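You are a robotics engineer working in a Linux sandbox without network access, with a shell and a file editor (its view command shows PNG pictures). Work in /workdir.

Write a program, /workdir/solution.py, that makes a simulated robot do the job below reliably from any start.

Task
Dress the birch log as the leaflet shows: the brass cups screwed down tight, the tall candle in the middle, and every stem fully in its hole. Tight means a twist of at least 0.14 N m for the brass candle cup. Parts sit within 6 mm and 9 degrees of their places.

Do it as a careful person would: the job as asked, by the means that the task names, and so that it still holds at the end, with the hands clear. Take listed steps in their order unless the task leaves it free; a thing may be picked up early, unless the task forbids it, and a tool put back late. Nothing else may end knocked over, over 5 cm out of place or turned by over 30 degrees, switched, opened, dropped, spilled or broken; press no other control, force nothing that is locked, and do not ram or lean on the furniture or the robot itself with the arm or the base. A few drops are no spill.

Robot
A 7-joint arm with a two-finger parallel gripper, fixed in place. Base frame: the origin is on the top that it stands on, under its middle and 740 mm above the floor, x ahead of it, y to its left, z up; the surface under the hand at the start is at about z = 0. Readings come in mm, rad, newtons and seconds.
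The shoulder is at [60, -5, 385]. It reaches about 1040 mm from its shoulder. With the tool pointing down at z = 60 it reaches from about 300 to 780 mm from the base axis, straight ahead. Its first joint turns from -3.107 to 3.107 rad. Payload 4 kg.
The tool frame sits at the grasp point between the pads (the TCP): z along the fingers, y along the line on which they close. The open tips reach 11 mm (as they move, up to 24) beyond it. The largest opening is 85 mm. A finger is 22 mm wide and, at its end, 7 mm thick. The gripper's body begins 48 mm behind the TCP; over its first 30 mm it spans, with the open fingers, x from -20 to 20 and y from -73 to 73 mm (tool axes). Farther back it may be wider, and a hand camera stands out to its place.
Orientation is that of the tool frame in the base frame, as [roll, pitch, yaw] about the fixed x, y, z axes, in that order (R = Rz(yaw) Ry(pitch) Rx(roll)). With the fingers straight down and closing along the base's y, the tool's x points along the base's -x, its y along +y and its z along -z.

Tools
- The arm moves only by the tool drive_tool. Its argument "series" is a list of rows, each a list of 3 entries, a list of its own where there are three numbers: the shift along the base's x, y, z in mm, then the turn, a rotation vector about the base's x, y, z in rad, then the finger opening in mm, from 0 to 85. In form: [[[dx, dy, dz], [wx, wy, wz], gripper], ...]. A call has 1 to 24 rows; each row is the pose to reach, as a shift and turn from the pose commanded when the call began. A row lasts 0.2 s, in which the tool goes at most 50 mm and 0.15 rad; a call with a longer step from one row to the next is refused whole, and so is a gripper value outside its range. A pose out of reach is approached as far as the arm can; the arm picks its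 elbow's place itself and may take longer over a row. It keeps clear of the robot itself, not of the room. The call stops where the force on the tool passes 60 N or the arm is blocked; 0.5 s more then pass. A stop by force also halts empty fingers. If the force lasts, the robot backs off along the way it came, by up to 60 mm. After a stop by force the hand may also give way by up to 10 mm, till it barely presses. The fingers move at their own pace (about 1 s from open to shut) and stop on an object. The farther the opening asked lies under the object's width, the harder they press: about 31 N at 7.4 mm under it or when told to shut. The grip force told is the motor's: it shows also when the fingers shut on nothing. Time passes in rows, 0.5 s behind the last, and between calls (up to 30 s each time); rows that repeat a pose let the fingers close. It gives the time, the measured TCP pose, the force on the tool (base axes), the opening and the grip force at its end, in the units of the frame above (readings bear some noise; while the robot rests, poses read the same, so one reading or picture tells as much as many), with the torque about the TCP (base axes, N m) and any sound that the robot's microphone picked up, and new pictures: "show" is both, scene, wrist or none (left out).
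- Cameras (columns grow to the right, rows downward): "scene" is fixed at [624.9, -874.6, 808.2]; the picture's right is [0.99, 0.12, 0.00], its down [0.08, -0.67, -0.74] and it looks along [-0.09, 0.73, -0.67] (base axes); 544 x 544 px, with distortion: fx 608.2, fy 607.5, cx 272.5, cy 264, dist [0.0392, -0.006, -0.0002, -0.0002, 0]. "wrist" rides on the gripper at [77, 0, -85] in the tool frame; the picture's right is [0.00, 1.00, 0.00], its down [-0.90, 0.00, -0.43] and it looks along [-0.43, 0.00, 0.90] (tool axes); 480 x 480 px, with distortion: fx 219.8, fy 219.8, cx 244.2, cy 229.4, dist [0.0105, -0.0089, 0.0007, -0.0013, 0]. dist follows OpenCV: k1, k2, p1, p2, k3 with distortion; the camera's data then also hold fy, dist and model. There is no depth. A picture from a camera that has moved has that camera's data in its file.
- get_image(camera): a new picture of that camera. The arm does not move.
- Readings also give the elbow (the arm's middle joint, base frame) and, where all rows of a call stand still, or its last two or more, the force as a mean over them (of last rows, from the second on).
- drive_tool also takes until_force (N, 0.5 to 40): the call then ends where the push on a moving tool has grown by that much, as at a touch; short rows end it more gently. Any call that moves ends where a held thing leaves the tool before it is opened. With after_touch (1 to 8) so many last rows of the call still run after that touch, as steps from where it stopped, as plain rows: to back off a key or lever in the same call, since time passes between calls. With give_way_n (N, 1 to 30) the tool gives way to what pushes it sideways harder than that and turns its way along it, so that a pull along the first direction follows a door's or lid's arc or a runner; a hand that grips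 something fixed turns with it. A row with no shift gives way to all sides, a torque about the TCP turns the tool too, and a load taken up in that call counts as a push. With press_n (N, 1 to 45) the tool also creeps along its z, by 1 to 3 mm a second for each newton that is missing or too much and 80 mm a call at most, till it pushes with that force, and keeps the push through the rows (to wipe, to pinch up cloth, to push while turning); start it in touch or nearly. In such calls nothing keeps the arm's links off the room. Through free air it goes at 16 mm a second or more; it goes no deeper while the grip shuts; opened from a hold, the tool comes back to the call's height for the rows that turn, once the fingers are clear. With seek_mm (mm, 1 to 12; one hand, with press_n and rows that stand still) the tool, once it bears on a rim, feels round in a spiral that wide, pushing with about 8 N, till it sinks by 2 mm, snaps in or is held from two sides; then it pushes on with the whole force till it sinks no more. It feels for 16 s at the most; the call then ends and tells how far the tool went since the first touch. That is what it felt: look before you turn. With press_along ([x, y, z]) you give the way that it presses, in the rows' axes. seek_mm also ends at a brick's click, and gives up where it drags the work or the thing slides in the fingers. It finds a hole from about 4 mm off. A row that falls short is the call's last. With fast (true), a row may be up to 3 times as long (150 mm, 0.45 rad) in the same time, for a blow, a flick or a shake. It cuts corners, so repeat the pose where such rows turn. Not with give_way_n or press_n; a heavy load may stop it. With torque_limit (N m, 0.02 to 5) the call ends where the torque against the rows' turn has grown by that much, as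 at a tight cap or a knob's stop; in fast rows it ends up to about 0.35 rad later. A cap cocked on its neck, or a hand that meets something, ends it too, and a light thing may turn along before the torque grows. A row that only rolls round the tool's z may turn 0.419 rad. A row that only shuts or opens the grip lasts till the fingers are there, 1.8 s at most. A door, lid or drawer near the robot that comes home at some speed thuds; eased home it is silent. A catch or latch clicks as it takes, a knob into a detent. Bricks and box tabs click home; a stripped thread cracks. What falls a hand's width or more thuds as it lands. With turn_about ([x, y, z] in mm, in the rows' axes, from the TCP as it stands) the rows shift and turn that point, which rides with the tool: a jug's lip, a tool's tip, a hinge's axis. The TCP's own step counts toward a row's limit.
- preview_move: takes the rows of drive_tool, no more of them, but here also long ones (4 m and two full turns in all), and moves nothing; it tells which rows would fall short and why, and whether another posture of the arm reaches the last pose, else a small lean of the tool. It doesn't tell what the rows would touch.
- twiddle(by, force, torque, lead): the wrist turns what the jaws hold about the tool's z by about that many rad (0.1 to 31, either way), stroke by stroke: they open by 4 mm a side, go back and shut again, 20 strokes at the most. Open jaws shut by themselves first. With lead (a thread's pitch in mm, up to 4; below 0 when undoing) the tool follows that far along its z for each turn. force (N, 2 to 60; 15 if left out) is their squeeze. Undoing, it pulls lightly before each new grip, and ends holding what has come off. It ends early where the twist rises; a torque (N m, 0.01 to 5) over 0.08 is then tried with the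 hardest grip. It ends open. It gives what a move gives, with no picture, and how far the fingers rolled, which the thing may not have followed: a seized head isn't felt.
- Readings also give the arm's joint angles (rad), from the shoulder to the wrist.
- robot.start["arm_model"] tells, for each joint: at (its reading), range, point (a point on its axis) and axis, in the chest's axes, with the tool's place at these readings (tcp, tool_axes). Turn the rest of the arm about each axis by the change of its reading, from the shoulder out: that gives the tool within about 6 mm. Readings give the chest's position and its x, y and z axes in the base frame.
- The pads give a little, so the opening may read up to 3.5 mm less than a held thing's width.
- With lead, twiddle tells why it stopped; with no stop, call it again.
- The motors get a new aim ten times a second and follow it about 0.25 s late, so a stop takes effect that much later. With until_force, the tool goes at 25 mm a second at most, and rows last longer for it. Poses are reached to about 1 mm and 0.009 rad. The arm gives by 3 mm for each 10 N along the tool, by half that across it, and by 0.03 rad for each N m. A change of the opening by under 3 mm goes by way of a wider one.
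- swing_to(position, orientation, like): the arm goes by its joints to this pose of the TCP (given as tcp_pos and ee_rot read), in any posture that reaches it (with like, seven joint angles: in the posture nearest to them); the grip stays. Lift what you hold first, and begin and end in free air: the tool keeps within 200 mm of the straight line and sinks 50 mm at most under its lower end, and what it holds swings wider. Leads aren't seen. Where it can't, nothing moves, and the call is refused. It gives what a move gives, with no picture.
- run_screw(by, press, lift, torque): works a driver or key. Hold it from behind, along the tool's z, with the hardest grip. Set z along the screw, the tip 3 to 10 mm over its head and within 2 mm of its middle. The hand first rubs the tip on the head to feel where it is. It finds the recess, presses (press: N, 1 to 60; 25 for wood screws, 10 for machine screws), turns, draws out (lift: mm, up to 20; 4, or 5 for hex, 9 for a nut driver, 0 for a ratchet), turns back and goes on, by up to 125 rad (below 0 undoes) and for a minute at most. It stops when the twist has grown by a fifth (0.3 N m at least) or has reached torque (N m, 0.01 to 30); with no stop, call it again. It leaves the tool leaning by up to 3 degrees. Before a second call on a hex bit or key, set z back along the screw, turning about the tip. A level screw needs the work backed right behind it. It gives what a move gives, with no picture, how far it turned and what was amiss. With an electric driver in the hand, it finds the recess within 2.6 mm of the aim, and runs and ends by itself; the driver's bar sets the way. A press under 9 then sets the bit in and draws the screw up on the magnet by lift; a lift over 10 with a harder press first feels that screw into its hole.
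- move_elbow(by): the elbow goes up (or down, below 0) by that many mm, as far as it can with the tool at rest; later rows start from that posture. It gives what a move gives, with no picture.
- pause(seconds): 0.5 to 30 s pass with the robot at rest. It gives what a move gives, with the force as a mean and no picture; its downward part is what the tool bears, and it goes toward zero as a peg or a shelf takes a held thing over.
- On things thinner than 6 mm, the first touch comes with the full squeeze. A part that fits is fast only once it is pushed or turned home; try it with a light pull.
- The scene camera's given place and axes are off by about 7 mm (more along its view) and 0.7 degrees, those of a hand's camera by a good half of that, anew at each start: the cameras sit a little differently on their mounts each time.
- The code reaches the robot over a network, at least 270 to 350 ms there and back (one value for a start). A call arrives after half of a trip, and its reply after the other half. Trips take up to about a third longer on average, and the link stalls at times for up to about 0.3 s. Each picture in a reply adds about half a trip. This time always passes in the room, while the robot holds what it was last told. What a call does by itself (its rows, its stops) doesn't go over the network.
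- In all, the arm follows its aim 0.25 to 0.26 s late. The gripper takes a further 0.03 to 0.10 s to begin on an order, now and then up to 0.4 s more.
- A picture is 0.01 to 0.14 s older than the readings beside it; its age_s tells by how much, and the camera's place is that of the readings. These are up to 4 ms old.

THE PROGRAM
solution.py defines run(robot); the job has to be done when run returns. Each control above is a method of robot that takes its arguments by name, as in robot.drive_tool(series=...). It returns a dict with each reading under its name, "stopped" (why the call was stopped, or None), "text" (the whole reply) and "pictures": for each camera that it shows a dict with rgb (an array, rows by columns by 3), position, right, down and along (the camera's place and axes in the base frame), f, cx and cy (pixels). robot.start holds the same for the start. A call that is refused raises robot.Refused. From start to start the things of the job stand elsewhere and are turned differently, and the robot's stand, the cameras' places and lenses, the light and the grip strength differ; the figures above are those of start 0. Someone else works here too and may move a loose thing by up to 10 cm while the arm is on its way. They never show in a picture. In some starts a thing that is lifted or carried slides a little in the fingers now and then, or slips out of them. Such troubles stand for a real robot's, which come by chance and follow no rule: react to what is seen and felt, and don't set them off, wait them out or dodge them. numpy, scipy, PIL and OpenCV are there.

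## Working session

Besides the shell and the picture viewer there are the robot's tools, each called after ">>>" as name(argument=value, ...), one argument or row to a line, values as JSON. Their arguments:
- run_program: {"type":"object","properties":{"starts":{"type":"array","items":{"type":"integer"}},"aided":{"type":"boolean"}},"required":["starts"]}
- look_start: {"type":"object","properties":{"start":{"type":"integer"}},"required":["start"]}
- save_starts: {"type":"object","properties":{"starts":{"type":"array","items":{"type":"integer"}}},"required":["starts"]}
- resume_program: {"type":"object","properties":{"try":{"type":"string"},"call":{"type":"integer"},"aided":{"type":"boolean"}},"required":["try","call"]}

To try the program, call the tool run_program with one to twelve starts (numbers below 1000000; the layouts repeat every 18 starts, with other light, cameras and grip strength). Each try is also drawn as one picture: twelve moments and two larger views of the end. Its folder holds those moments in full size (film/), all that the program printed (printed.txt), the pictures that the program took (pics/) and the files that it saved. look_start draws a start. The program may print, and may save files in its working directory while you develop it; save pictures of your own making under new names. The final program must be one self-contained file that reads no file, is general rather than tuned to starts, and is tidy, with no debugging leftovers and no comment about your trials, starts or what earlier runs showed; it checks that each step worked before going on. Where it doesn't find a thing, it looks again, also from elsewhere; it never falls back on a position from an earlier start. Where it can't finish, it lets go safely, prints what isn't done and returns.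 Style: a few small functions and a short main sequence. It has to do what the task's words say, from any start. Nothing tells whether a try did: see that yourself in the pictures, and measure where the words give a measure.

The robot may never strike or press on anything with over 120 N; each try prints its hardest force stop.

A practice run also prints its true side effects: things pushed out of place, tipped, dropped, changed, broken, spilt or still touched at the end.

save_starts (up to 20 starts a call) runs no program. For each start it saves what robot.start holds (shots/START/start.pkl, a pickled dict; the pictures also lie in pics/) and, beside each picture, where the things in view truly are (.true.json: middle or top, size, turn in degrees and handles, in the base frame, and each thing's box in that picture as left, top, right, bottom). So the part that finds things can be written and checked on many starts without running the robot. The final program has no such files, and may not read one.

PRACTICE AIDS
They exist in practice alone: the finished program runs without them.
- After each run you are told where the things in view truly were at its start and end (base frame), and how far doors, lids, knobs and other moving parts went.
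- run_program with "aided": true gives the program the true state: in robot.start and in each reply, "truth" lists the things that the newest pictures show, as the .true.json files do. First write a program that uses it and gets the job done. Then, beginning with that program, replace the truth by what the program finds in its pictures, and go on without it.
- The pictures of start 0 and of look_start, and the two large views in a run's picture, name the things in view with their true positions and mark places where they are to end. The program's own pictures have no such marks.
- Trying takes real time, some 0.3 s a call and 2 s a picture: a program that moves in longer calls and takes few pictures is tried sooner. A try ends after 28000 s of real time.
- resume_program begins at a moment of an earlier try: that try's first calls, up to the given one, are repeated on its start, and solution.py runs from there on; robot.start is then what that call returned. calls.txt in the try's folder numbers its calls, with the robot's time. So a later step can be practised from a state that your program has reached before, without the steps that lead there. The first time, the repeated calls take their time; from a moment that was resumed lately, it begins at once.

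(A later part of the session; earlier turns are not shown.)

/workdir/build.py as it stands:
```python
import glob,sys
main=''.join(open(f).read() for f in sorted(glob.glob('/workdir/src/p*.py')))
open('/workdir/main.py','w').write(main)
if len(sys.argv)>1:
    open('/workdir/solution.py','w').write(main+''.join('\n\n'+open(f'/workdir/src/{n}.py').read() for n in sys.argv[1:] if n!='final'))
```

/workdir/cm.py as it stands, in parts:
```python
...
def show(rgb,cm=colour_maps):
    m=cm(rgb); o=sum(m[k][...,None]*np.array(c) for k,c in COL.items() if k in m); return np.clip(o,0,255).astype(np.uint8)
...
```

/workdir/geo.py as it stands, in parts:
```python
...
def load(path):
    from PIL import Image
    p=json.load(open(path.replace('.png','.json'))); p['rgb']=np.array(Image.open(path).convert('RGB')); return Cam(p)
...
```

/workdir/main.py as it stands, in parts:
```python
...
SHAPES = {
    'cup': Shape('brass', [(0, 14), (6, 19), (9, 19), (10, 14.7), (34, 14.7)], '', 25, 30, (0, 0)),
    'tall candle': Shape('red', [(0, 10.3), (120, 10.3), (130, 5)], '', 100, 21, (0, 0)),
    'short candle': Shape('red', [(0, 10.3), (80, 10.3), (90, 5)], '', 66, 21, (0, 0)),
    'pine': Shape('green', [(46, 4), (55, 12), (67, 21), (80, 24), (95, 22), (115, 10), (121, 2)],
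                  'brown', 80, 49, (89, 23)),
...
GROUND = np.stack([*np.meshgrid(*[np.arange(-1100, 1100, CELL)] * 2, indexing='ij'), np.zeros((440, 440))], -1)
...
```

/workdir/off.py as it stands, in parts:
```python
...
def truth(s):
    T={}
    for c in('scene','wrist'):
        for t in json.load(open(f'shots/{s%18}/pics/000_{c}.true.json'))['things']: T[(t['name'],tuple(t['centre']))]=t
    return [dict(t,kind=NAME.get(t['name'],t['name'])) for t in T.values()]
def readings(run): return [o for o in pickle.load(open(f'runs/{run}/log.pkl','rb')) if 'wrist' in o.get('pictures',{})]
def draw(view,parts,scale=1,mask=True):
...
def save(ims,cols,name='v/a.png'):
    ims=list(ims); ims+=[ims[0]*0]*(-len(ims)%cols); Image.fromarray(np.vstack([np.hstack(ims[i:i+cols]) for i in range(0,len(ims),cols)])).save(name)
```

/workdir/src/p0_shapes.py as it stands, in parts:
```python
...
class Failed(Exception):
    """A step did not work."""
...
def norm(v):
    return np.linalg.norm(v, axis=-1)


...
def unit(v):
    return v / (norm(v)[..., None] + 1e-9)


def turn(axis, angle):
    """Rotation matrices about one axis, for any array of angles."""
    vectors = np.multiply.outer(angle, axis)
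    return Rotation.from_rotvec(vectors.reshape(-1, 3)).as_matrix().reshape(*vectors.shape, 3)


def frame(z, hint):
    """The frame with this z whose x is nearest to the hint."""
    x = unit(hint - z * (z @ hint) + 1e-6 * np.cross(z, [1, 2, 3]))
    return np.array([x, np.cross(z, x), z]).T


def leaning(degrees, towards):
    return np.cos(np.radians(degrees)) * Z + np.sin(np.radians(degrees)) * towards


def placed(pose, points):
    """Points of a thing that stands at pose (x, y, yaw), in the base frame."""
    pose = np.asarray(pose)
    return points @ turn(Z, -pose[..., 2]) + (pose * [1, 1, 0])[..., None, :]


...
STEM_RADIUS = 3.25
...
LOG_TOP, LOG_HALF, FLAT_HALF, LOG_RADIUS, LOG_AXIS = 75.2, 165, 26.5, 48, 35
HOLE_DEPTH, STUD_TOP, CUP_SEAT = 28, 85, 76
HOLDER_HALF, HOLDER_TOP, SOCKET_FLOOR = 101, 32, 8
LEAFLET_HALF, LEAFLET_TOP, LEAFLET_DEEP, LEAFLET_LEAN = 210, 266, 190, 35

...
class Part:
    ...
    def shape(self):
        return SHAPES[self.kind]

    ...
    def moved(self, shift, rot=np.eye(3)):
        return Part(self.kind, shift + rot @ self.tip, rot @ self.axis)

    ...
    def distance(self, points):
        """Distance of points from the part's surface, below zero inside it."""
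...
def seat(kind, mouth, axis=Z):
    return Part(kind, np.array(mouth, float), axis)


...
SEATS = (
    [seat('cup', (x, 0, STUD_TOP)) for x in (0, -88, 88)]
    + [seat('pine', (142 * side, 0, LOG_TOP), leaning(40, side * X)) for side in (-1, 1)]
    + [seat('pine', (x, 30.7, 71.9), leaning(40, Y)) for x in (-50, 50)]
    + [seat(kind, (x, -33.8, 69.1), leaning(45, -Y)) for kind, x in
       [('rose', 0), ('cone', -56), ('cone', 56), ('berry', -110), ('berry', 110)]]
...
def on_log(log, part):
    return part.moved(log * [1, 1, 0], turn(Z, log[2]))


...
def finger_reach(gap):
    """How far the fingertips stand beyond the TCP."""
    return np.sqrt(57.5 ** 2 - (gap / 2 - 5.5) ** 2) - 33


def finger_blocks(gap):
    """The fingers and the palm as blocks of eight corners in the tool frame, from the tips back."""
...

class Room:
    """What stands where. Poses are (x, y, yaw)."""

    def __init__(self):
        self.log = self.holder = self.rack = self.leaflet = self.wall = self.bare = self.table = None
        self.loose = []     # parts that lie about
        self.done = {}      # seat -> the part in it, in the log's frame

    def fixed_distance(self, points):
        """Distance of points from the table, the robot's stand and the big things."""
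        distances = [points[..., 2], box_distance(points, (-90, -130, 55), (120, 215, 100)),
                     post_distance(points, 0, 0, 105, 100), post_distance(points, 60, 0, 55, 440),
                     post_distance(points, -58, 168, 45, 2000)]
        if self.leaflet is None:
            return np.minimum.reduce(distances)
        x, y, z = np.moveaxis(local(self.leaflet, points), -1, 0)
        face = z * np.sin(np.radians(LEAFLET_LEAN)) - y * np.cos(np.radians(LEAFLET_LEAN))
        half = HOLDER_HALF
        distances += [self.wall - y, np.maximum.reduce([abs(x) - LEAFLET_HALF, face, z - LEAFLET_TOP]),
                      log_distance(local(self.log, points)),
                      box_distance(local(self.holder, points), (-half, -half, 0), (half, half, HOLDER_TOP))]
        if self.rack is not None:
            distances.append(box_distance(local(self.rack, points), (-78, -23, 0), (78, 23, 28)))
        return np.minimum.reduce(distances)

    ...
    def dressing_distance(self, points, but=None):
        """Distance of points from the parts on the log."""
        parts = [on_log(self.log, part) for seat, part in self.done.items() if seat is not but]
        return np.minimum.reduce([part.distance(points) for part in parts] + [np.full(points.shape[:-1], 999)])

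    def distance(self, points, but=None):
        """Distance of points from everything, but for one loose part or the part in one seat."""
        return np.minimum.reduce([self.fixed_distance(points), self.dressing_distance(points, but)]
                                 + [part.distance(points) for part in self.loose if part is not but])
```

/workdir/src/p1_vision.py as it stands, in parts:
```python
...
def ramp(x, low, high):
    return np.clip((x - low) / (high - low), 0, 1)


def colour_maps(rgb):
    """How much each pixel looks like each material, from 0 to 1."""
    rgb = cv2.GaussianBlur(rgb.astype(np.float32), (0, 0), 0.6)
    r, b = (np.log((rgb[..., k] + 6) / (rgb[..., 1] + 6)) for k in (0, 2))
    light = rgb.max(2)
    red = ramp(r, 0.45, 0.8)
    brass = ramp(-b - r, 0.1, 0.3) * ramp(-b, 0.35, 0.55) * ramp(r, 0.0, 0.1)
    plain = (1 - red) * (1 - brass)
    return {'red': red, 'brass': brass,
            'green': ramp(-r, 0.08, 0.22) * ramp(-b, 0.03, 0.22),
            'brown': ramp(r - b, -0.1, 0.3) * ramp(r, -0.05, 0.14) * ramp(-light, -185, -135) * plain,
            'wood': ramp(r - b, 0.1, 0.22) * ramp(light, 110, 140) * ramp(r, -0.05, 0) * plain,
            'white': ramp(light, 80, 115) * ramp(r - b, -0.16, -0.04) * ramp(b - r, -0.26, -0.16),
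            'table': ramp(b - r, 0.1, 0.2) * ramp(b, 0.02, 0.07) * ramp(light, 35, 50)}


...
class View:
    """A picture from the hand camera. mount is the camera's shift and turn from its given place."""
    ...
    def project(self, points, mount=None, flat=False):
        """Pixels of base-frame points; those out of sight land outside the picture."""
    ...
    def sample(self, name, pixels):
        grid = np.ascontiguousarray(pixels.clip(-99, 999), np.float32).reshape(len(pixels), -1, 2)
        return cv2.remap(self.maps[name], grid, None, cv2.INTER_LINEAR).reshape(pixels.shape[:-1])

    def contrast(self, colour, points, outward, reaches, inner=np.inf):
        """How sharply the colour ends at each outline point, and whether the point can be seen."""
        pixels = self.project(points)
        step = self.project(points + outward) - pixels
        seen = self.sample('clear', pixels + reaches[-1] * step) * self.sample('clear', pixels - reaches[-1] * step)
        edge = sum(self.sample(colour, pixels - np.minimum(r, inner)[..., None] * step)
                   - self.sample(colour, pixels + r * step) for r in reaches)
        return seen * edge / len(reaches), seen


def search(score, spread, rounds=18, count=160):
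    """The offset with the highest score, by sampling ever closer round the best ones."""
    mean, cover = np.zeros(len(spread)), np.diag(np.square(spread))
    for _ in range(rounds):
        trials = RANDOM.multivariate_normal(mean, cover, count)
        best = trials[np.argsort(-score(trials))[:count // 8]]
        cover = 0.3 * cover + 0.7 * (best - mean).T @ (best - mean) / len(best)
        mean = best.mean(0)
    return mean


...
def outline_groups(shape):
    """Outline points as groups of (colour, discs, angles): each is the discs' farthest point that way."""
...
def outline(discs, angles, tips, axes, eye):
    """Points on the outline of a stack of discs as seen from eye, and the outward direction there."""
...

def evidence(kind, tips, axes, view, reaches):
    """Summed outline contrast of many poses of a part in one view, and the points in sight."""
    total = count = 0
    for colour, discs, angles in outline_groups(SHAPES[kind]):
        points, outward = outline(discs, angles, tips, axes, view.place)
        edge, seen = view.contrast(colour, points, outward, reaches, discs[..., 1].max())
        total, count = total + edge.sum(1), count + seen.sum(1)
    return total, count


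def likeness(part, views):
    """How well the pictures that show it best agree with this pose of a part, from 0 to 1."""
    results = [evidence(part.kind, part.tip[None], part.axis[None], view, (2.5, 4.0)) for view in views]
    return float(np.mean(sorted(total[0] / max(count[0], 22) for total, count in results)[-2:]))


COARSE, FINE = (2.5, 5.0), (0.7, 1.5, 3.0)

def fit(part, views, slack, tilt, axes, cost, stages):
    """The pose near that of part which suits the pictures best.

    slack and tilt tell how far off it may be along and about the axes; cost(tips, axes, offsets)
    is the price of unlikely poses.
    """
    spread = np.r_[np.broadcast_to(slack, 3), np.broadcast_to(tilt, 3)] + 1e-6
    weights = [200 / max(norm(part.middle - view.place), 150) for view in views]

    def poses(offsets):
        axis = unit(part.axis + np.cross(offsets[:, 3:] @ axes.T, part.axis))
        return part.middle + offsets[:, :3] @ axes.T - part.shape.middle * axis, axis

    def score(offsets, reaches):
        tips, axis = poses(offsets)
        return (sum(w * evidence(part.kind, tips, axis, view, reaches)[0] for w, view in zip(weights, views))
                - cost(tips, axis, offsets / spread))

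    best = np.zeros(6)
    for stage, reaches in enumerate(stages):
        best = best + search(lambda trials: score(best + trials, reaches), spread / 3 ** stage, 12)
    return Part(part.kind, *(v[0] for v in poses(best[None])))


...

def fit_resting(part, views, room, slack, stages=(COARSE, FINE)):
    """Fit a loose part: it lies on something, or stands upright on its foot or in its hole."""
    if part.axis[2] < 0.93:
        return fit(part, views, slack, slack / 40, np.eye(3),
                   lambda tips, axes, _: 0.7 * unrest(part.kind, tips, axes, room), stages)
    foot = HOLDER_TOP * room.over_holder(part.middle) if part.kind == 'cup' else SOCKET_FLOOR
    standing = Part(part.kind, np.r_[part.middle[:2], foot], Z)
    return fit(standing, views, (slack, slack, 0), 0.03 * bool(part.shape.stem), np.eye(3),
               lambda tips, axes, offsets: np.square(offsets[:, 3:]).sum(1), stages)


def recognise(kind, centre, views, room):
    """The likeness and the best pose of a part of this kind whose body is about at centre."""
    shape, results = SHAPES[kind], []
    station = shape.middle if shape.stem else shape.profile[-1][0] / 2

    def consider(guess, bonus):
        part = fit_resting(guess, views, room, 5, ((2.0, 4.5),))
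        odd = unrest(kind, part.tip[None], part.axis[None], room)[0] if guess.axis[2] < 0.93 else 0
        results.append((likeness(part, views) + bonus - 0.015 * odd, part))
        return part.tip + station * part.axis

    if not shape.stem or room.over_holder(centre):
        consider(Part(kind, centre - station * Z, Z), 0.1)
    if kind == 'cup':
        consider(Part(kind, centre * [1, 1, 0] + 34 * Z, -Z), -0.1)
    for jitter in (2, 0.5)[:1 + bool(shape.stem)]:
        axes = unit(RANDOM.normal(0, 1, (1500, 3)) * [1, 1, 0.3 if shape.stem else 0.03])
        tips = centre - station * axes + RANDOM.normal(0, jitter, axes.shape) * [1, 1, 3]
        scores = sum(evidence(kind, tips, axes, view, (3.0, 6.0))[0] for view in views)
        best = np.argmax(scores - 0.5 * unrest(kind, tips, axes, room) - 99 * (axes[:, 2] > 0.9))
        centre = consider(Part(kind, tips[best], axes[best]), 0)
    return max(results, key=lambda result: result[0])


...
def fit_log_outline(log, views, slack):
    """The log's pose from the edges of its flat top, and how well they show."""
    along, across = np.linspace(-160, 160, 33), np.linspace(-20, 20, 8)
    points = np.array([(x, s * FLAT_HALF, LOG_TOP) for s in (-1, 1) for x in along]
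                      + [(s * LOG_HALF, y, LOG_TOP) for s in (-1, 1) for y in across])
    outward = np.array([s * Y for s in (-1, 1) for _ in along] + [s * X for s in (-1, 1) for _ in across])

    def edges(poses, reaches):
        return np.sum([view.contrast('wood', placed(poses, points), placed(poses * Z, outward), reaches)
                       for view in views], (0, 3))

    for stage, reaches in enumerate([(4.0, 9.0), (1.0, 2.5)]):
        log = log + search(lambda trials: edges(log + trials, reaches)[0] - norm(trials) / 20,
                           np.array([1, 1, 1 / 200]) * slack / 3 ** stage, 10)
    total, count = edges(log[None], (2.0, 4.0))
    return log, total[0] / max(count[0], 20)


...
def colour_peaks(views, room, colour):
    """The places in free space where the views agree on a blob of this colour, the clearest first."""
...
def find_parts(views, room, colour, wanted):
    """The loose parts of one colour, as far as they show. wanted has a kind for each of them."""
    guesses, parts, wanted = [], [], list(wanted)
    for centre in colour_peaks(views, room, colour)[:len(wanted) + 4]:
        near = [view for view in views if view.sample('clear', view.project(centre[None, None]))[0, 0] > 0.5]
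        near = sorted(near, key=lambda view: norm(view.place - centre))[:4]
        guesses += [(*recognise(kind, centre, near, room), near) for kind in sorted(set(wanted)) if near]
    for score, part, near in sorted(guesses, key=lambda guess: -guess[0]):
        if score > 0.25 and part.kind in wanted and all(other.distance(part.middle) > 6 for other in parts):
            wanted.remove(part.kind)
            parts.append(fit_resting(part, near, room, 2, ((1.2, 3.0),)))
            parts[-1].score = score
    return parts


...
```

```bash
cd /workdir; sed -i 's/LEAFLET_LEAN = 210, 266, 190, 35/LEAFLET_LEAN = 210, 266, 190, 30/; s/face = z \* np.sin(np.radians(LEAFLET_LEAN)) - y \* np.cos/face = z * np.sin(np.radians(LEAFLET_LEAN)) - (y + 5) * np.cos/' src/p0_shapes.py; python3 build.py; cat > t6.py <<'E'
from off import *
import sys, cm
D=pickle.load(open('v/t1.pkl','rb')); ims=[]; ms=[]
for a in sys.argv[1:]:
    s,k,x,y=a.split(','); s=int(s); t=min([t for t in truth(s) if t['kind']==k],key=lambda t:norm(np.array(t['centre'][:2])-[float(x),float(y)])); c=np.array(t['centre'])
    yw=np.radians(t['yaw']-90); ax=leaning(t['tilt'],np.array([np.cos(yw),np.sin(yw),0])); p=Part(k,c-ax*t['size'][2]/2,ax)
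    V=[View(r,D[s]['mount']) for r in readings(f'007_start{s}')]
    V=sorted([v for v in V if v.sample('clear',v.project(c[None,None]))[0,0]>.5],key=lambda v:norm(v.place-c))[:4]; print(a,len(V),[round(likeness(p,[v]),2) for v in V])
    for v in (V+V)[:2]:
        im=np.pad(draw(v,[p],4),((120,120),(120,120),(0,0))); u,w=(v.project(c)*4).astype(int); ims.append(im[w:w+240,u:u+240])
        im=np.pad(cv2.resize(cm.show(v.picture['rgb'],colour_maps),None,fx=4,fy=4),((120,120),(120,120),(0,0))); ms.append(im[w:w+240,u:u+240])
save(ims+ms,len(ims))
E
rm v/a.png; python3 t6.py 2,cup,150,190 3,pine,287,-44 7,pine,577,171 5,cone,698,-352
```

```text
2,cup,150,190 4 [0.54, 0.37, 0.48, 0.33]
3,pine,287,-44 3 [0.02, 0.01, 0.09]
7,pine,577,171 4 [0.06, 0.02, 0.18, 0.07]
5,cone,698,-352 3 [0.22, 0.31, 0.4]
```

View /workdir/v/a.png

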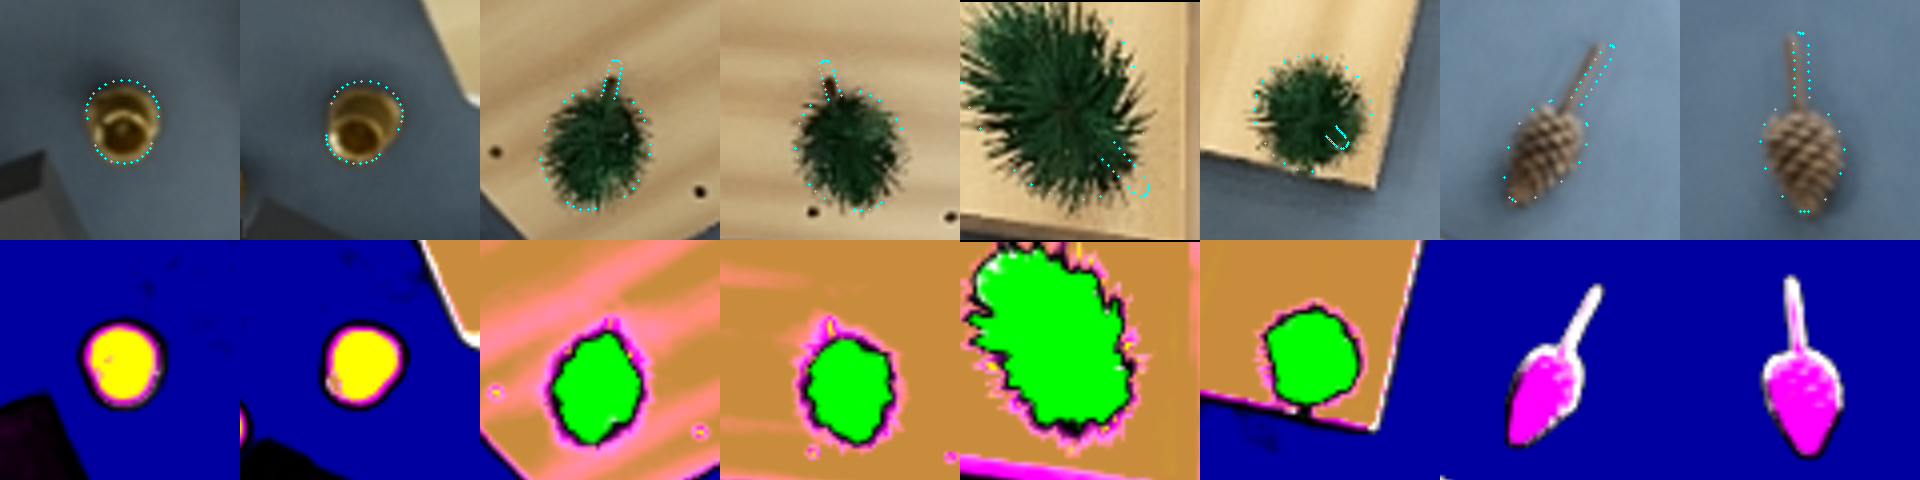

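```bash
cd /workdir; python3 - <<'E'
f='/workdir/src/p1_vision.py'; s=open(f).read()
s=s.replace("'green': ramp(-r, 0.08, 0.22) * ramp(-b, 0.03, 0.22),","'green': ramp(-r - b, 0.18, 0.45) * ramp(-r, -0.04, 0.08) * ramp(-b, 0.0, 0.14),")
a=s.index("    def contrast"); b=s.index("def search")
s=s[:a]+'''    def contrast(self, colour, points, outward, step, inner=np.inf, shrinks=1):
        """How sharply the colour ends along each outline, and how many of its points are in sight.

        Blur makes a patch of colour look smaller, so the edge may lie up to shrinks - 1 steps inside.
        """
        pixels = self.project(points)
        offsets = np.maximum(step * np.arange(-2 - shrinks, 4), -inner)[:, None]
        probes = pixels[:, :, None] + (self.project(points + outward) - pixels)[:, :, None] * offsets
        seen = self.sample('clear', probes[:, :, [0, -1]]).prod(2)
        values = (self.sample(colour, probes) * seen[..., None]).sum(1)
        edges = [values[:, k:k + 7] @ [0.25, 0.35, 0.4, 0, -0.4, -0.35, -0.25] for k in range(shrinks)]
        return np.max(edges, 0), seen.sum(1)


'''+s[b:]
a=s.index("def evidence"); b=s.index("def fit(part")
s=s[:a]+'''def evidence(kind, tips, axes, view, step):
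    """Outline contrast of many poses of a part in one view, and the number of points in sight."""
    return np.sum([view.contrast(colour, *outline(discs, angles, tips, axes, view.place), step,
                                 discs[..., 1].max(), 3 if discs.shape[1] > 2 else 1)
                   for colour, discs, angles in outline_groups(SHAPES[kind])], 0)


def likeness(part, views):
    """How well the pictures that show it best agree with this pose of a part, from 0 to 1."""
    results = [evidence(part.kind, part.tip[None], part.axis[None], view, 1.6) for view in views]
    return float(np.mean(sorted(total[0] / max(count[0], 22) for total, count in results)[-2:]))


'''+s[b:]
s=s.replace("def score(offsets, reaches):","def score(offsets, step):").replace("evidence(part.kind, tips, axis, view, reaches)","evidence(part.kind, tips, axis, view, step)")
s=s.replace('''    for stage, reaches in enumerate(stages):
        best = best + search(lambda trials: score(best + trials, reaches)''','''    for stage, step in enumerate(steps):
        best = best + search(lambda trials: score(best + trials, step)''')
s=s.replace("cost, stages):","cost, steps):").replace("stages=(COARSE, FINE)","steps=(2.0, 0.9)").replace(", stages)",", steps)").replace("((2.0, 4.5),)","(1.8,)").replace("((1.2, 3.0),)","(1.2,)").replace("view, (3.0, 6.0))","view, 2.2)")
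s=s.replace('''    def edges(poses, reaches):
        return np.sum([view.contrast('wood', placed(poses, points), placed(poses * Z, outward), reaches)
                       for view in views], (0, 3))

    for stage, reaches in enumerate([(4.0, 9.0), (1.0, 2.5)]):
        log = log + search(lambda trials: edges(log + trials, reaches)''','''    def edges(poses, step):
        return np.sum([view.contrast('wood', placed(poses, points), placed(poses * Z, outward), step)
                       for view in views], 0)

    for stage, step in enumerate((3.5, 1.0)):
        log = log + search(lambda trials: edges(log + trials, step)''').replace("edges(log[None], (2.0, 4.0))","edges(log[None], 1.6)")
open(f,'w').write(s)
E
python3 build.py; export OMP_NUM_THREADS=1 OPENBLAS_NUM_THREADS=1; (python3 t4.py 0 1 2 3 4 > v/o1 & python3 t4.py 5 6 7 8 > v/o2; wait); cat v/o1 v/o2
python3 - <<'E'
from off import *
D=pickle.load(open('v/t1.pkl','rb')); d=D[5]; V=[View(r,d['mount']) for r in readings('007_start5')]; room=Room(); room.__dict__.update(d)
print(np.round(colour_peaks(V,room,'brown')).tolist(), room.table[(698+1100)//5,(-352+1100)//5])
E
```

```text
0 44 min 0.66 
1 42 min 0.56 
2 43 min 0.50 !!cone 0.85 e3 t0 y-175 at [424.0, -170.0, 22.0]
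3 35 min 0.54 !!rose 0.86 e14 t-28 y0 at [195.0, -242.0, 39.0]; !!berr 0.65 e7 t16 y4 at [234.0, -258.0, 13.0]
4 46 min 0.45 !!rose 0.45 e40 t19 y0 at [216.0, -50.0, 42.0]
5 43 min 0.50 
6 39 min 0.59 
7 37 min 0.55 
8 42 min 0.70 
[[635.0, 0.0, 12.0], [690.0, -340.0, 12.0], [275.0, 275.0, 12.0], [225.0, 310.0, 24.0], [175.0, 345.0, 38.0], [555.0, 140.0, 54.0], [670.0, -320.0, 38.0], [650.0, -100.0, 54.0], [640.0, -345.0, 86.0], [615.0, -15.0, 54.0], [600.0, 95.0, 54.0], [210.0, 325.0, 86.0]] True
```

```bash
cd /workdir
python3 - <<'E'
f='/workdir/src/p0_shapes.py'; s=open(f).read()
s=s.replace('''    def fixed_distance(self, points):
        """Distance of points from the table, the robot's stand and the big things."""
        distances = [points[..., 2], box''','''    def fixed_distance(self, points, floor=0):
        """Distance of points from the table, the robot's stand and the big things."""
        distances = [points[..., 2] - floor, box''')
s=s.replace('''        if self.leaflet is None:
            return np.minimum.reduce(distances)''','''        if self.leaflet is None:
            return np.minimum.reduce(distances + [points[..., 2] - LEAFLET_TOP, 680 - norm(points[..., :2])])''')
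s=s.replace('''    def distance(self, points, but=None):
        """Distance of points from everything, but for one loose part or the part in one seat."""
        return np.minimum.reduce([self.fixed_distance(points), self.dressing_distance(points, but)]
                                 + [part.distance(points) for part in self.loose if part is not but])
''','''    def distance(self, points, but=None, floor=0):
        """Distance of points from everything, but for one loose part or the part in one seat."""
        parts = [part for part in self.loose if part is not but]
        return np.minimum.reduce([self.fixed_distance(points, floor), self.dressing_distance(points, but),
                                  nearest(parts, points)])
''')
s=s.replace('''        parts = [on_log(self.log, part) for seat, part in self.done.items() if seat is not but]
        return np.minimum.reduce([part.distance(points) for part in parts] + [np.full(points.shape[:-1], 999)])
''','''        return nearest([on_log(self.log, part) for seat, part in self.done.items() if seat is not but], points)
''')
s=s.replace('''class Room:''','''def nearest(parts, points):
    distances = np.full(points.shape[:-1], 150.0)
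    for part in parts:
        close = np.square(points - part.middle).sum(-1) < 220 ** 2
        distances[close] = np.minimum(distances[close], part.distance(points[close]))
    return distances


class Room:''')
open(f,'w').write(s)
E
cat > src/p2_planner.py <<'E'


# ---------------------------------------------------------------- the arm's postures

SHOULDER, UPPER_ARM, FOREARM, HAND = np.array([60, 0, 384.8]), 420.8, 314.4, 309.5
JOINT_AXES = np.array([Z, Y, -Z, Y, -Z, Y, -Z])
JOINT_LIMITS = np.array([3.05, 2.2, 3.05, 2.53, 3.05, 2.04, 3.05])
SWIVELS = np.radians(np.repeat(np.arange(-60, 61, 10), 2))


def forward(joints):
    """Elbow, wrist, TCP and tool rotation for rows of joint angles."""
    rot, points = np.eye(3), [SHOULDER]
    for k, length in enumerate([0, UPPER_ARM, 0, FOREARM, 0, HAND, 0]):
        rot = rot @ turn(JOINT_AXES[k], joints[..., k])
        points += [points[-1] + length * rot[..., 2]] if length else []
    return *points[1:], rot @ turn(Z, np.pi)


def postures(position, rot):
    """Joint angles for a tool pose, one row for each elbow swivel and wrist bend, and their ease."""
    wrist = position - HAND * rot[:, 2] - SHOULDER
    span, towards = min(norm(wrist), UPPER_ARM + FOREARM - 0.01), unit(wrist)
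    bend = np.arccos(np.clip((span ** 2 - UPPER_ARM ** 2 - FOREARM ** 2) / (2 * UPPER_ARM * FOREARM), -1, 1))
    rise = np.arctan2(FOREARM * np.sin(bend), UPPER_ARM + FOREARM * np.cos(bend))
    aside = np.stack([np.cos(SWIVELS), np.sin(SWIVELS)], -1) @ frame(towards, Z).T[:2]
    elbow = np.cos(rise) * towards + np.sin(rise) * aside
    ahead, flip = np.sign(elbow[:, :2] @ wrist[:2]), np.resize([1, -1], len(SWIVELS))
    q1, q2 = np.arctan2(ahead * elbow[:, 1], ahead * elbow[:, 0]), ahead * np.arccos(elbow[:, 2])
    upper = turn(Z, q1) @ turn(Y, q2)
    forearm = np.einsum('nij,ni->nj', upper, wrist - UPPER_ARM * elbow)
    q3 = -np.arctan2(forearm[:, 1], forearm[:, 0])
    rest = (upper @ turn(-Z, q3) @ turn(Y, bend)).transpose(0, 2, 1) @ rot @ turn(Z, np.pi)
    joints = np.stack([q1, q2, q3, np.full_like(q1, bend), -np.arctan2(flip * rest[:, 1, 2], flip * rest[:, 0, 2]),
                       flip * np.arccos(rest[:, 2, 2].clip(-1, 1)),
                       -np.arctan2(flip * rest[:, 2, 1], -flip * rest[:, 2, 0])], -1)
    ease = np.minimum((JOINT_LIMITS - abs(joints)).min(1), np.minimum(0.1 + abs(joints[:, 5]), bend - 0.2))
    return joints, np.minimum(ease, 0.4) - 0.1 * abs(SWIVELS) - 0.02 * abs(joints[:, [2, 4, 6]]).sum(1) * (ease > 0.2)


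def arm_clearance(room, joints):
    elbow, wrist, _, _ = forward(joints)
    along = np.linspace(0, 1, 5)[:, None, None]
    points = np.concatenate([elbow + along * (wrist - elbow), elbow + 0.6 * along * (SHOULDER - elbow)])
    return room.fixed_distance(points).min(0) - 48


def best_posture(room, positions, rot):
    """The easiest way to hold rot at all these positions: its ease and the joints at the last one."""
    joints, ease = map(np.array, zip(*[postures(position, rot) for position in positions]))
    ease = ease.min(0) - (abs(np.diff(joints, axis=0)).max((0, 2), initial=0) > 1.2)
    ease -= np.min([arm_clearance(room, rows) for rows in joints], 0) < 15
    return ease.max(), joints[-1, ease.argmax()]


# ---------------------------------------------------------------- keeping clear

def hand_points(gap):
    """Points on the hand in the tool frame, and the room that each of them needs."""
    blocks = finger_blocks(gap).reshape(-1, 2, 2, 2, 3)
    three = np.array([[1, 0], [0.5, 0.5], [0, 1]])
    fingers = np.unique(np.einsum('ai,cj,nibjd->nabcd', three, three, blocks).reshape(-1, 3).round(1), axis=0)
    body = ([(0, 0, z, 42) for z in range(-115, -320, -28)]
            + [(x, 0, -98, 22) for x in (45, 65, 83)] + [(-42, y, z, 20) for y in (-10, 10) for z in (-92, -110)]
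            + [(x, y, -149, 20) for x in (40, 64) for y in (-32, 0, 32)])
    body = np.array(body, float)
    return np.r_[fingers, body[:, :3]], np.r_[4 * ramp(-fingers[:, 2], 15, 50), body[:, 3]]


def hand_clearance(room, positions, rots, gap, but=None, hold=None):
    """How far the hand, and what it holds, stays from everything in each of these poses."""
    points, radii = hand_points(gap)
    if hold:
        stations, sizes = np.array([(0, STEM_RADIUS)] + hold.shape.profile).T
        points, radii = np.r_[points, hold.tip + np.outer(stations, hold.axis)], np.r_[radii, sizes]
    points = positions[..., None, :] + points @ np.swapaxes(rots, -1, -2)
    return (room.distance(points, but, floor=-3) - radii).min(-1)


def route(room, start, goal, gap, hold):
    """Joint angles to pass between two postures; the shoulder rises on the way as far as needed."""
    routes = []
    for rise in (0, 0.15, 0.3, 0.45, 0.6):
        pieces = max(int(abs(goal - start)[:6].max() / 0.9) + 1, 3 if rise else 1)
        stops = np.linspace(start, goal, pieces + 1)
        stops[1:-1, 1] -= rise
        path = np.concatenate([np.linspace(a, b, 10) for a, b in zip(stops, stops[1:])])
        clear = np.minimum(hand_clearance(room, *forward(path)[2:], gap, hold=hold), arm_clearance(room, path))
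        if clear.min() > min(40, clear[0] - 6, clear[-1] - 6):
            return stops[1:]
        routes.append((clear.min(), stops[1:]))
    clear, stops = max(routes, key=lambda option: option[0])
    if clear < 8:
        raise Failed('there is no free way for the arm')
    return stops


# ---------------------------------------------------------------- choosing grips

BACK_OFF, ABOVE = 65, 130
ROLLS = np.radians(np.arange(0, 360, 10))


@dataclass
class Reach:
    """A tool pose to work at, with the way there from above."""
    score: float
    position: np.ndarray = None
    rot: np.ndarray = None
    gap: float = 0
    top: np.ndarray = None
    joints: np.ndarray = None


def make_hold(kind, angle, bite, skew=0):
    """A part in the tool frame. At angle 0 it points along the fingers, at 90 towards the camera."""
    shape, angle, skew = SHAPES[kind], np.radians(angle), np.radians(skew)
    axis = -np.array([np.sin(angle) * np.cos(skew), np.sin(skew), np.cos(angle) * np.cos(skew)])
    return Part(kind, (finger_reach(shape.width) - bite) * Z - shape.middle * axis, axis)


def aligned(hold, target, rot):
    """The tool pose nearest to rot that brings the held part to target."""
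    axis = rot @ hold.axis
    swing = np.cross(axis, target.axis)
    rot = turn(unit(swing), np.arctan2(norm(swing), axis @ target.axis)) @ rot
    return target.tip - rot @ hold.tip, rot


def reach(room, hold, target, gaps, but=None, entry=None):
    """The best way to have the hand where hold coincides with target.

    gaps are the openings to choose from, the widest first. The hand comes and goes along its
    fingers; with entry, it comes that way with the part.
    """
    rots = frame(target.axis, Z) @ turn(Z, ROLLS) @ frame(hold.axis, Z).T
    rots = rots[rots[:, 2, 2] < -0.35]
    if not len(rots):
        return Reach(-99)
    positions, back = target.tip - rots @ hold.tip, -rots[:, :, 2]
    comfort = 5 * (back[:, 2] - 1) - 4 * abs(rots[:, 2, 1]) * (entry is None)
    shut = hand_clearance(room, positions, rots, hold.shape.width, but)
    best = Reach(-99)
    for k in np.argsort(-np.minimum(shut, 8) - comfort):
        if min(shut[k], 8) + comfort[k] < best.score or shut[k] < -6:
            break
        position, rot = positions[k], rots[k]
        hover = position + (BACK_OFF * back[k] if entry is None else entry)
        top = np.r_[hover[:2], max(hover[2] + 0.6 * ABOVE, 290 if entry is not None else 230)]
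        way = np.r_[np.linspace(position, position + BACK_OFF * back[k], 5), np.linspace(position, hover, 3),
                    np.linspace(hover, top, 5)]
        ease, joints = best_posture(room, [position, hover, top], rot)
        for narrower, gap in enumerate(gaps if ease > 0.05 else []):
            clear = min(hand_clearance(room, way, rot, gap, but).min(), shut[k], 8)
            score = clear + 2 * min(clear - 3, 0) + comfort[k] + 12 * (ease - 0.4) - 1.2 * narrower
            if score > best.score:
                best = Reach(score, position, rot, gap, top, joints)
            if clear >= 7:
                break
    return best


def reach_to_take(room, hold, part, but=None):
    width = hold.shape.width + 45 * abs(hold.axis[1]) * (hold.kind in ('pine', 'cone'))
    return reach(room, hold, part, [min(width + spare, 85) for spare in (24, 15, 9)], but or part)


def home_of(seat):
    """A part that sits fully home in its seat."""
    depth = HOLE_DEPTH if seat.shape.stem else STUD_TOP - CUP_SEAT if seat.kind == 'cup' else SOCKET_DEPTH
    return seat.moved(-depth * seat.axis)


def reach_to_mount(room, hold, seat):
    home = on_log(room.log, home_of(seat))
    return reach(room, hold, home, [hold.shape.width + spare for spare in (12, 7, 4)], seat, 55 * home.axis)


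def reach_to_leave(room, hold, spot, but=None):
    return reach(room, hold, spot, [min(hold.shape.width + 24 + 45 * abs(hold.axis[1]), 85)], but, 50 * Z)


def mounting_holds(room, seat):
    """The holds that suit a seat, with the merit of each."""
    angles = [0] if seat.kind == 'cup' else [30, 40, 50, 60, 70] if seat.shape.stem else [0, 20, 40, 60]
    bites = [10] if seat.kind == 'cup' else [11, 7] if seat.shape.stem else [11, 2]
    holds = [(make_hold(seat.kind, angle, bite), 0.3 * (bite - 11) - 0.06 * max(angle - 45, 0))
             for angle in angles for bite in bites]
    return [(hold, merit + min(reach_to_mount(room, hold, seat).score - 2, 3)) for hold, merit in holds]


def direct_grip(room, part, holds, but=None):
    """The best grip on a part by which it can be mounted: its score, the hold and the reach."""
    best = max(merit for _, merit in holds)
    options = [(hold, merit - best, reach_to_take(room, hold, part, but)) for hold, merit in holds if merit > best - 9]
    return max(((take.score + merit, hold, take) for hold, merit, take in options), key=lambda option: option[0])


def resting_spots(room, kind, but=None, tilt=None):
    """Poses in which a part could be left on free table, the roomiest places first."""
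    cells = GROUND[::4, ::4][ndimage.binary_erosion(room.table, iterations=18)[::4, ::4]]
    merit = np.minimum(room.distance(cells + 25 * Z, but, floor=-999), 120) - 0.2 * abs(norm(cells) - 500)
    tilt, height = tilt or SHAPES[kind].rest
    for _ in range(5):
        centre = cells[merit.argmax()]
        merit = np.where(norm(cells - centre) < 70, -999, merit)
        for yaw in np.radians([0, 45, -45, 90, -90, 135, -135, 180] if tilt else [0]):
            axis = leaning(tilt, turn(Z, yaw) @ unit(-centre))
            yield Part(kind, (centre - 0.7 * SHAPES[kind].middle * axis) * [1, 1, 0] + height * Z, axis)


def moving_grip(room, part, holds):
    """A grip by which a part can be moved to where it is easy to take: score, hold, reach, spot."""
    skews = (0, 25, -25, 50, -50) if part.shape.stem else (0,)
    takes = []
    for skew in skews:
        for angle in np.arange(-150, 181, 15):
            for bite in (11, 6, 2):
                hold = make_hold(part.kind, angle, bite, skew)
                take = reach_to_take(room, hold, part)
                takes.append((take.score + 0.4 * (bite - 11) - 0.1 * abs(skew) - (angle < 0), hold, take))
                if take.score > 3 or take.rot is None:
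                    break
        if skew <= 0 and max(option[0] for option in takes) > 0:
            break
    takes = sorted(takes, key=lambda option: -option[0])[:8]
    best = (-99, None, None, None)
    upturned = part.kind == 'cup' and part.axis[2] < -0.7
    for spot in resting_spots(room, part.kind, part, (90, 19) if upturned else (90, 10.3) if 'candle' in part.kind else None):
        later = 3 if upturned else direct_grip(room, spot, holds, part)[0]
        for score, hold, take in takes:
            if min(score, later) > best[0] + 0.5:
                total = min(score, later, reach_to_leave(room, hold, spot, part).score + 2)
                best = max(best, (total, hold, take, spot), key=lambda option: option[0])
        if best[0] > min(takes[0][0] - 1, 2):
            break
    return best
E
sed -i 's/^HOLE_DEPTH, STUD_TOP, CUP_SEAT = 28, 85, 76/HOLE_DEPTH, STUD_TOP, CUP_SEAT, SOCKET_DEPTH = 28, 85, 76, 20/' src/p0_shapes.py
python3 build.py; cat > t7.py <<'E'
from off import *
import sys
D=pickle.load(open('v/t1.pkl','rb'))
def room_of(s):
    T=truth(s); room=Room(); L=[t for t in T if t['kind']=='log'][0]; room.log=np.array([*L['centre'][:2],np.radians(L['yaw'])])
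    if s in D: room.__dict__.update({k:v for k,v in D[s].items() if k!='mount'}); room.loose=pickle.load(open(f'v/parts{s}.pkl','rb'))
    row=np.array([p.tip[:2] for p in room.loose if 'candle' in p.kind]); a=np.linalg.svd(row-row.mean(0))[2][0]; room.rack=np.r_[row.mean(0),np.arctan2(a[1],a[0])]
    return room
def ang(h): return int(round(np.degrees(np.arctan2(-h.axis[0],-h.axis[2]))))
if __name__=='__main__':
  for s in map(int,sys.argv[1:]):
    room=room_of(s); out=[]; T0=time.time()
    for st in SEATS:
        holds=mounting_holds(room,st); opts=[(direct_grip(room,p,holds),p) for p in room.loose if p.kind==st.kind]
        (sc,h,take),p=max(opts,key=lambda o:o[0][0]); txt='%s[%.0f] %.0f'%(st.kind[:4],max(m for _,m in holds),sc)+('@%d'%ang(h))
        if sc<-2:
            m=moving_grip(room,p,holds); txt+=' MOVE r%d %.0f'%(norm(p.middle),m[0])+(' a%d sk%d'%(ang(m[1]),np.degrees(np.arcsin(m[1].axis[1]))) if m[1] else '')
        out.append(txt); room.loose.remove(p); room.done[st]=home_of(st)
    print(s,round(time.time()-T0),'; '.join(out),flush=True)
E
python3 - <<'E'
from off import *
q=np.array([-0.061, 0.663, -0.688, 1.524, 0.45, 1.117, 2.421]); e,w,p,R=forward(q); print(e,p,np.round(R,2)); j,ease=postures(p,R); print(abs(forward(j)[2]-p).max(),abs(forward(j)[3]-R).max(), len(hand_points(40)[0]))
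E
export OMP_NUM_THREADS=1 OPENBLAS_NUM_THREADS=1; (timeout 550 python3 t7.py 0 1 2 3 4 > v/o1 2>&1 & timeout 550 python3 t7.py 5 6 7 8 > v/o2 2>&1; wait); cat v/o1 v/o2
```

```text
[318.51398292 -15.78894137 716.45323753] [530.68400411 171.07690213 269.22006458] [[-1. -0.  0.]
 [-0.  1.  0.]
 [-0.  0. -1.]]
5.374675993152778e-07 9.992007221626409e-16 210
0 36 cup[3] 8@0; cup[3] 4@0; cup[3] 4@0; pine[3] 6@50; pine[3] 6@70; pine[3] -99@30 MOVE r643 -2 a135 sk50; pine[3] -99@30 MOVE r821 4 a-105 sk0; rose[3] -99@30 MOVE r901 6 a105 sk0; cone[3] -99@30 MOVE r593 -8 a-90 sk0; cone[3] -99@30 MOVE r395 2 a120 sk0; berr[1] 5@30; berr[3] -23@70 MOVE r542 1 a105 sk25; tall[3] 8@0; shor[3] 8@0; shor[3] 8@0
1 34 cup[3] 8@0; cup[3] 7@0; cup[3] 4@0; pine[3] 6@50; pine[3] 4@70; pine[3] 4@70; pine[3] -99@30 MOVE r738 -3 a-105 sk50; rose[3] -99@30 MOVE r866 6 a90 sk0; cone[3] -1@70; cone[3] 0@60; berr[2] 3@70; berr[3] -99@30 MOVE r753 4 a-90 sk0; tall[3] 7@20; shor[3] 8@20; shor[3] 8@20
2 26 cup[3] 5@0; cup[2] -99@0 MOVE r242 4 a15 sk0; cup[3] -99@0 MOVE r250 7 a30 sk0; pine[3] 6@60; pine[3] 3@70; pine[3] -0@60; pine[3] -99@30 MOVE r792 5 a-105 sk0; rose[3] 7@30; cone[1] -33@40 MOVE r321 -6 a-75 sk0; cone[3] -2@70; berr[-2] 7@30; berr[3] 4@70; tall[3] 8@0; shor[3] 8@20; shor[3] 8@20
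3 40 cup[3] 8@0; cup[3] 8@0; cup[3] 7@0; pine[3] 7@30; pine[3] 5@70; pine[3] 5@60; pine[3] 4@70; rose[3] -33@50 MOVE r299 -0 a120 sk0; cone[3] -0@50; cone[1] -99@30 MOVE r248 -99; berr[3] 3@50; berr[2] -12@30 MOVE r242 -6 a105 sk25; tall[3] 8@0; shor[3] 8@0; shor[3] 8@0
4 25 cup[3] 8@0; cup[3] 8@0; cup[3] -99@0 MOVE r822 5 a15 sk0; pine[3] 6@50; pine[3] 6@50; pine[3] 5@50; pine[3] -99@30 MOVE r195 0 a-135 sk-25; rose[3] -17@70 MOVE r251 5 a105 sk0; cone[3] -8@60 MOVE r298 -3 a-135 sk0; cone[1] -99@30 MOVE r440 -1 a120 sk0; berr[3] 1@70; berr[3] 1@70; tall[3] 7@20; shor[3] 8@0; shor[3] 7@20
5 21 cup[3] 8@0; cup[2] 7@0; cup[3] -5@0 MOVE r546 8 a15 sk0; pine[3] 7@30; pine[3] 5@70; pine[3] 5@70; pine[3] -99@30 MOVE r678 3 a120 sk0; rose[3] 6@40; cone[1] 0@70; cone[3] -99@30 MOVE r633 3 a105 sk0; berr[-2] 4@70; berr[3] -17@70 MOVE r230 4 a105 sk0; tall[3] 8@20; shor[3] 8@20; shor[3] 8@20
6 29 cup[3] 5@0; cup[3] -99@0 MOVE r302 7 a30 sk0; cup[3] -99@0 MOVE r212 7 a45 sk0; pine[3] 6@60; pine[3] 5@70; pine[3] 1@70; pine[3] -1@60; rose[3] 7@50; cone[3] -99@30 MOVE r440 -8 a120 sk0; cone[3] -99@30 MOVE r730 0 a-105 sk0; berr[3] 5@30; berr[3] 5@50; tall[3] 7@20; shor[3] 8@20; shor[3] 8@20
7 28 cup[3] 8@0; cup[3] 8@0; cup[3] 6@0; pine[3] 7@30; pine[3] 6@50; pine[3] 1@60; pine[3] 2@70; rose[3] 6@70; cone[3] -0@40; cone[3] -99@30 MOVE r947 -2 a150 sk-50; berr[1] 5@30; berr[3] 0@70; tall[3] 7@20; shor[3] 8@20; shor[3] 8@20
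8 44 cup[3] 8@0; cup[3] 7@0; cup[3] 4@0; pine[3] 6@50; pine[3] 4@60; pine[3] -22@70 MOVE r582 -0 a90 sk25; pine[3] 3@70; rose[3] -99@30 MOVE r908 3 a105 sk0; cone[2] -3@70 MOVE r562 -0 a105 sk0; cone[3] -44@70 MOVE r663 3 a75 sk50; berr[1] -99@30 MOVE r771 4 a-90 sk0; berr[3] -99@30 MOVE r868 3 a-105 sk0; tall[3] 7@20; shor[3] 8@0; shor[3] 8@0
```

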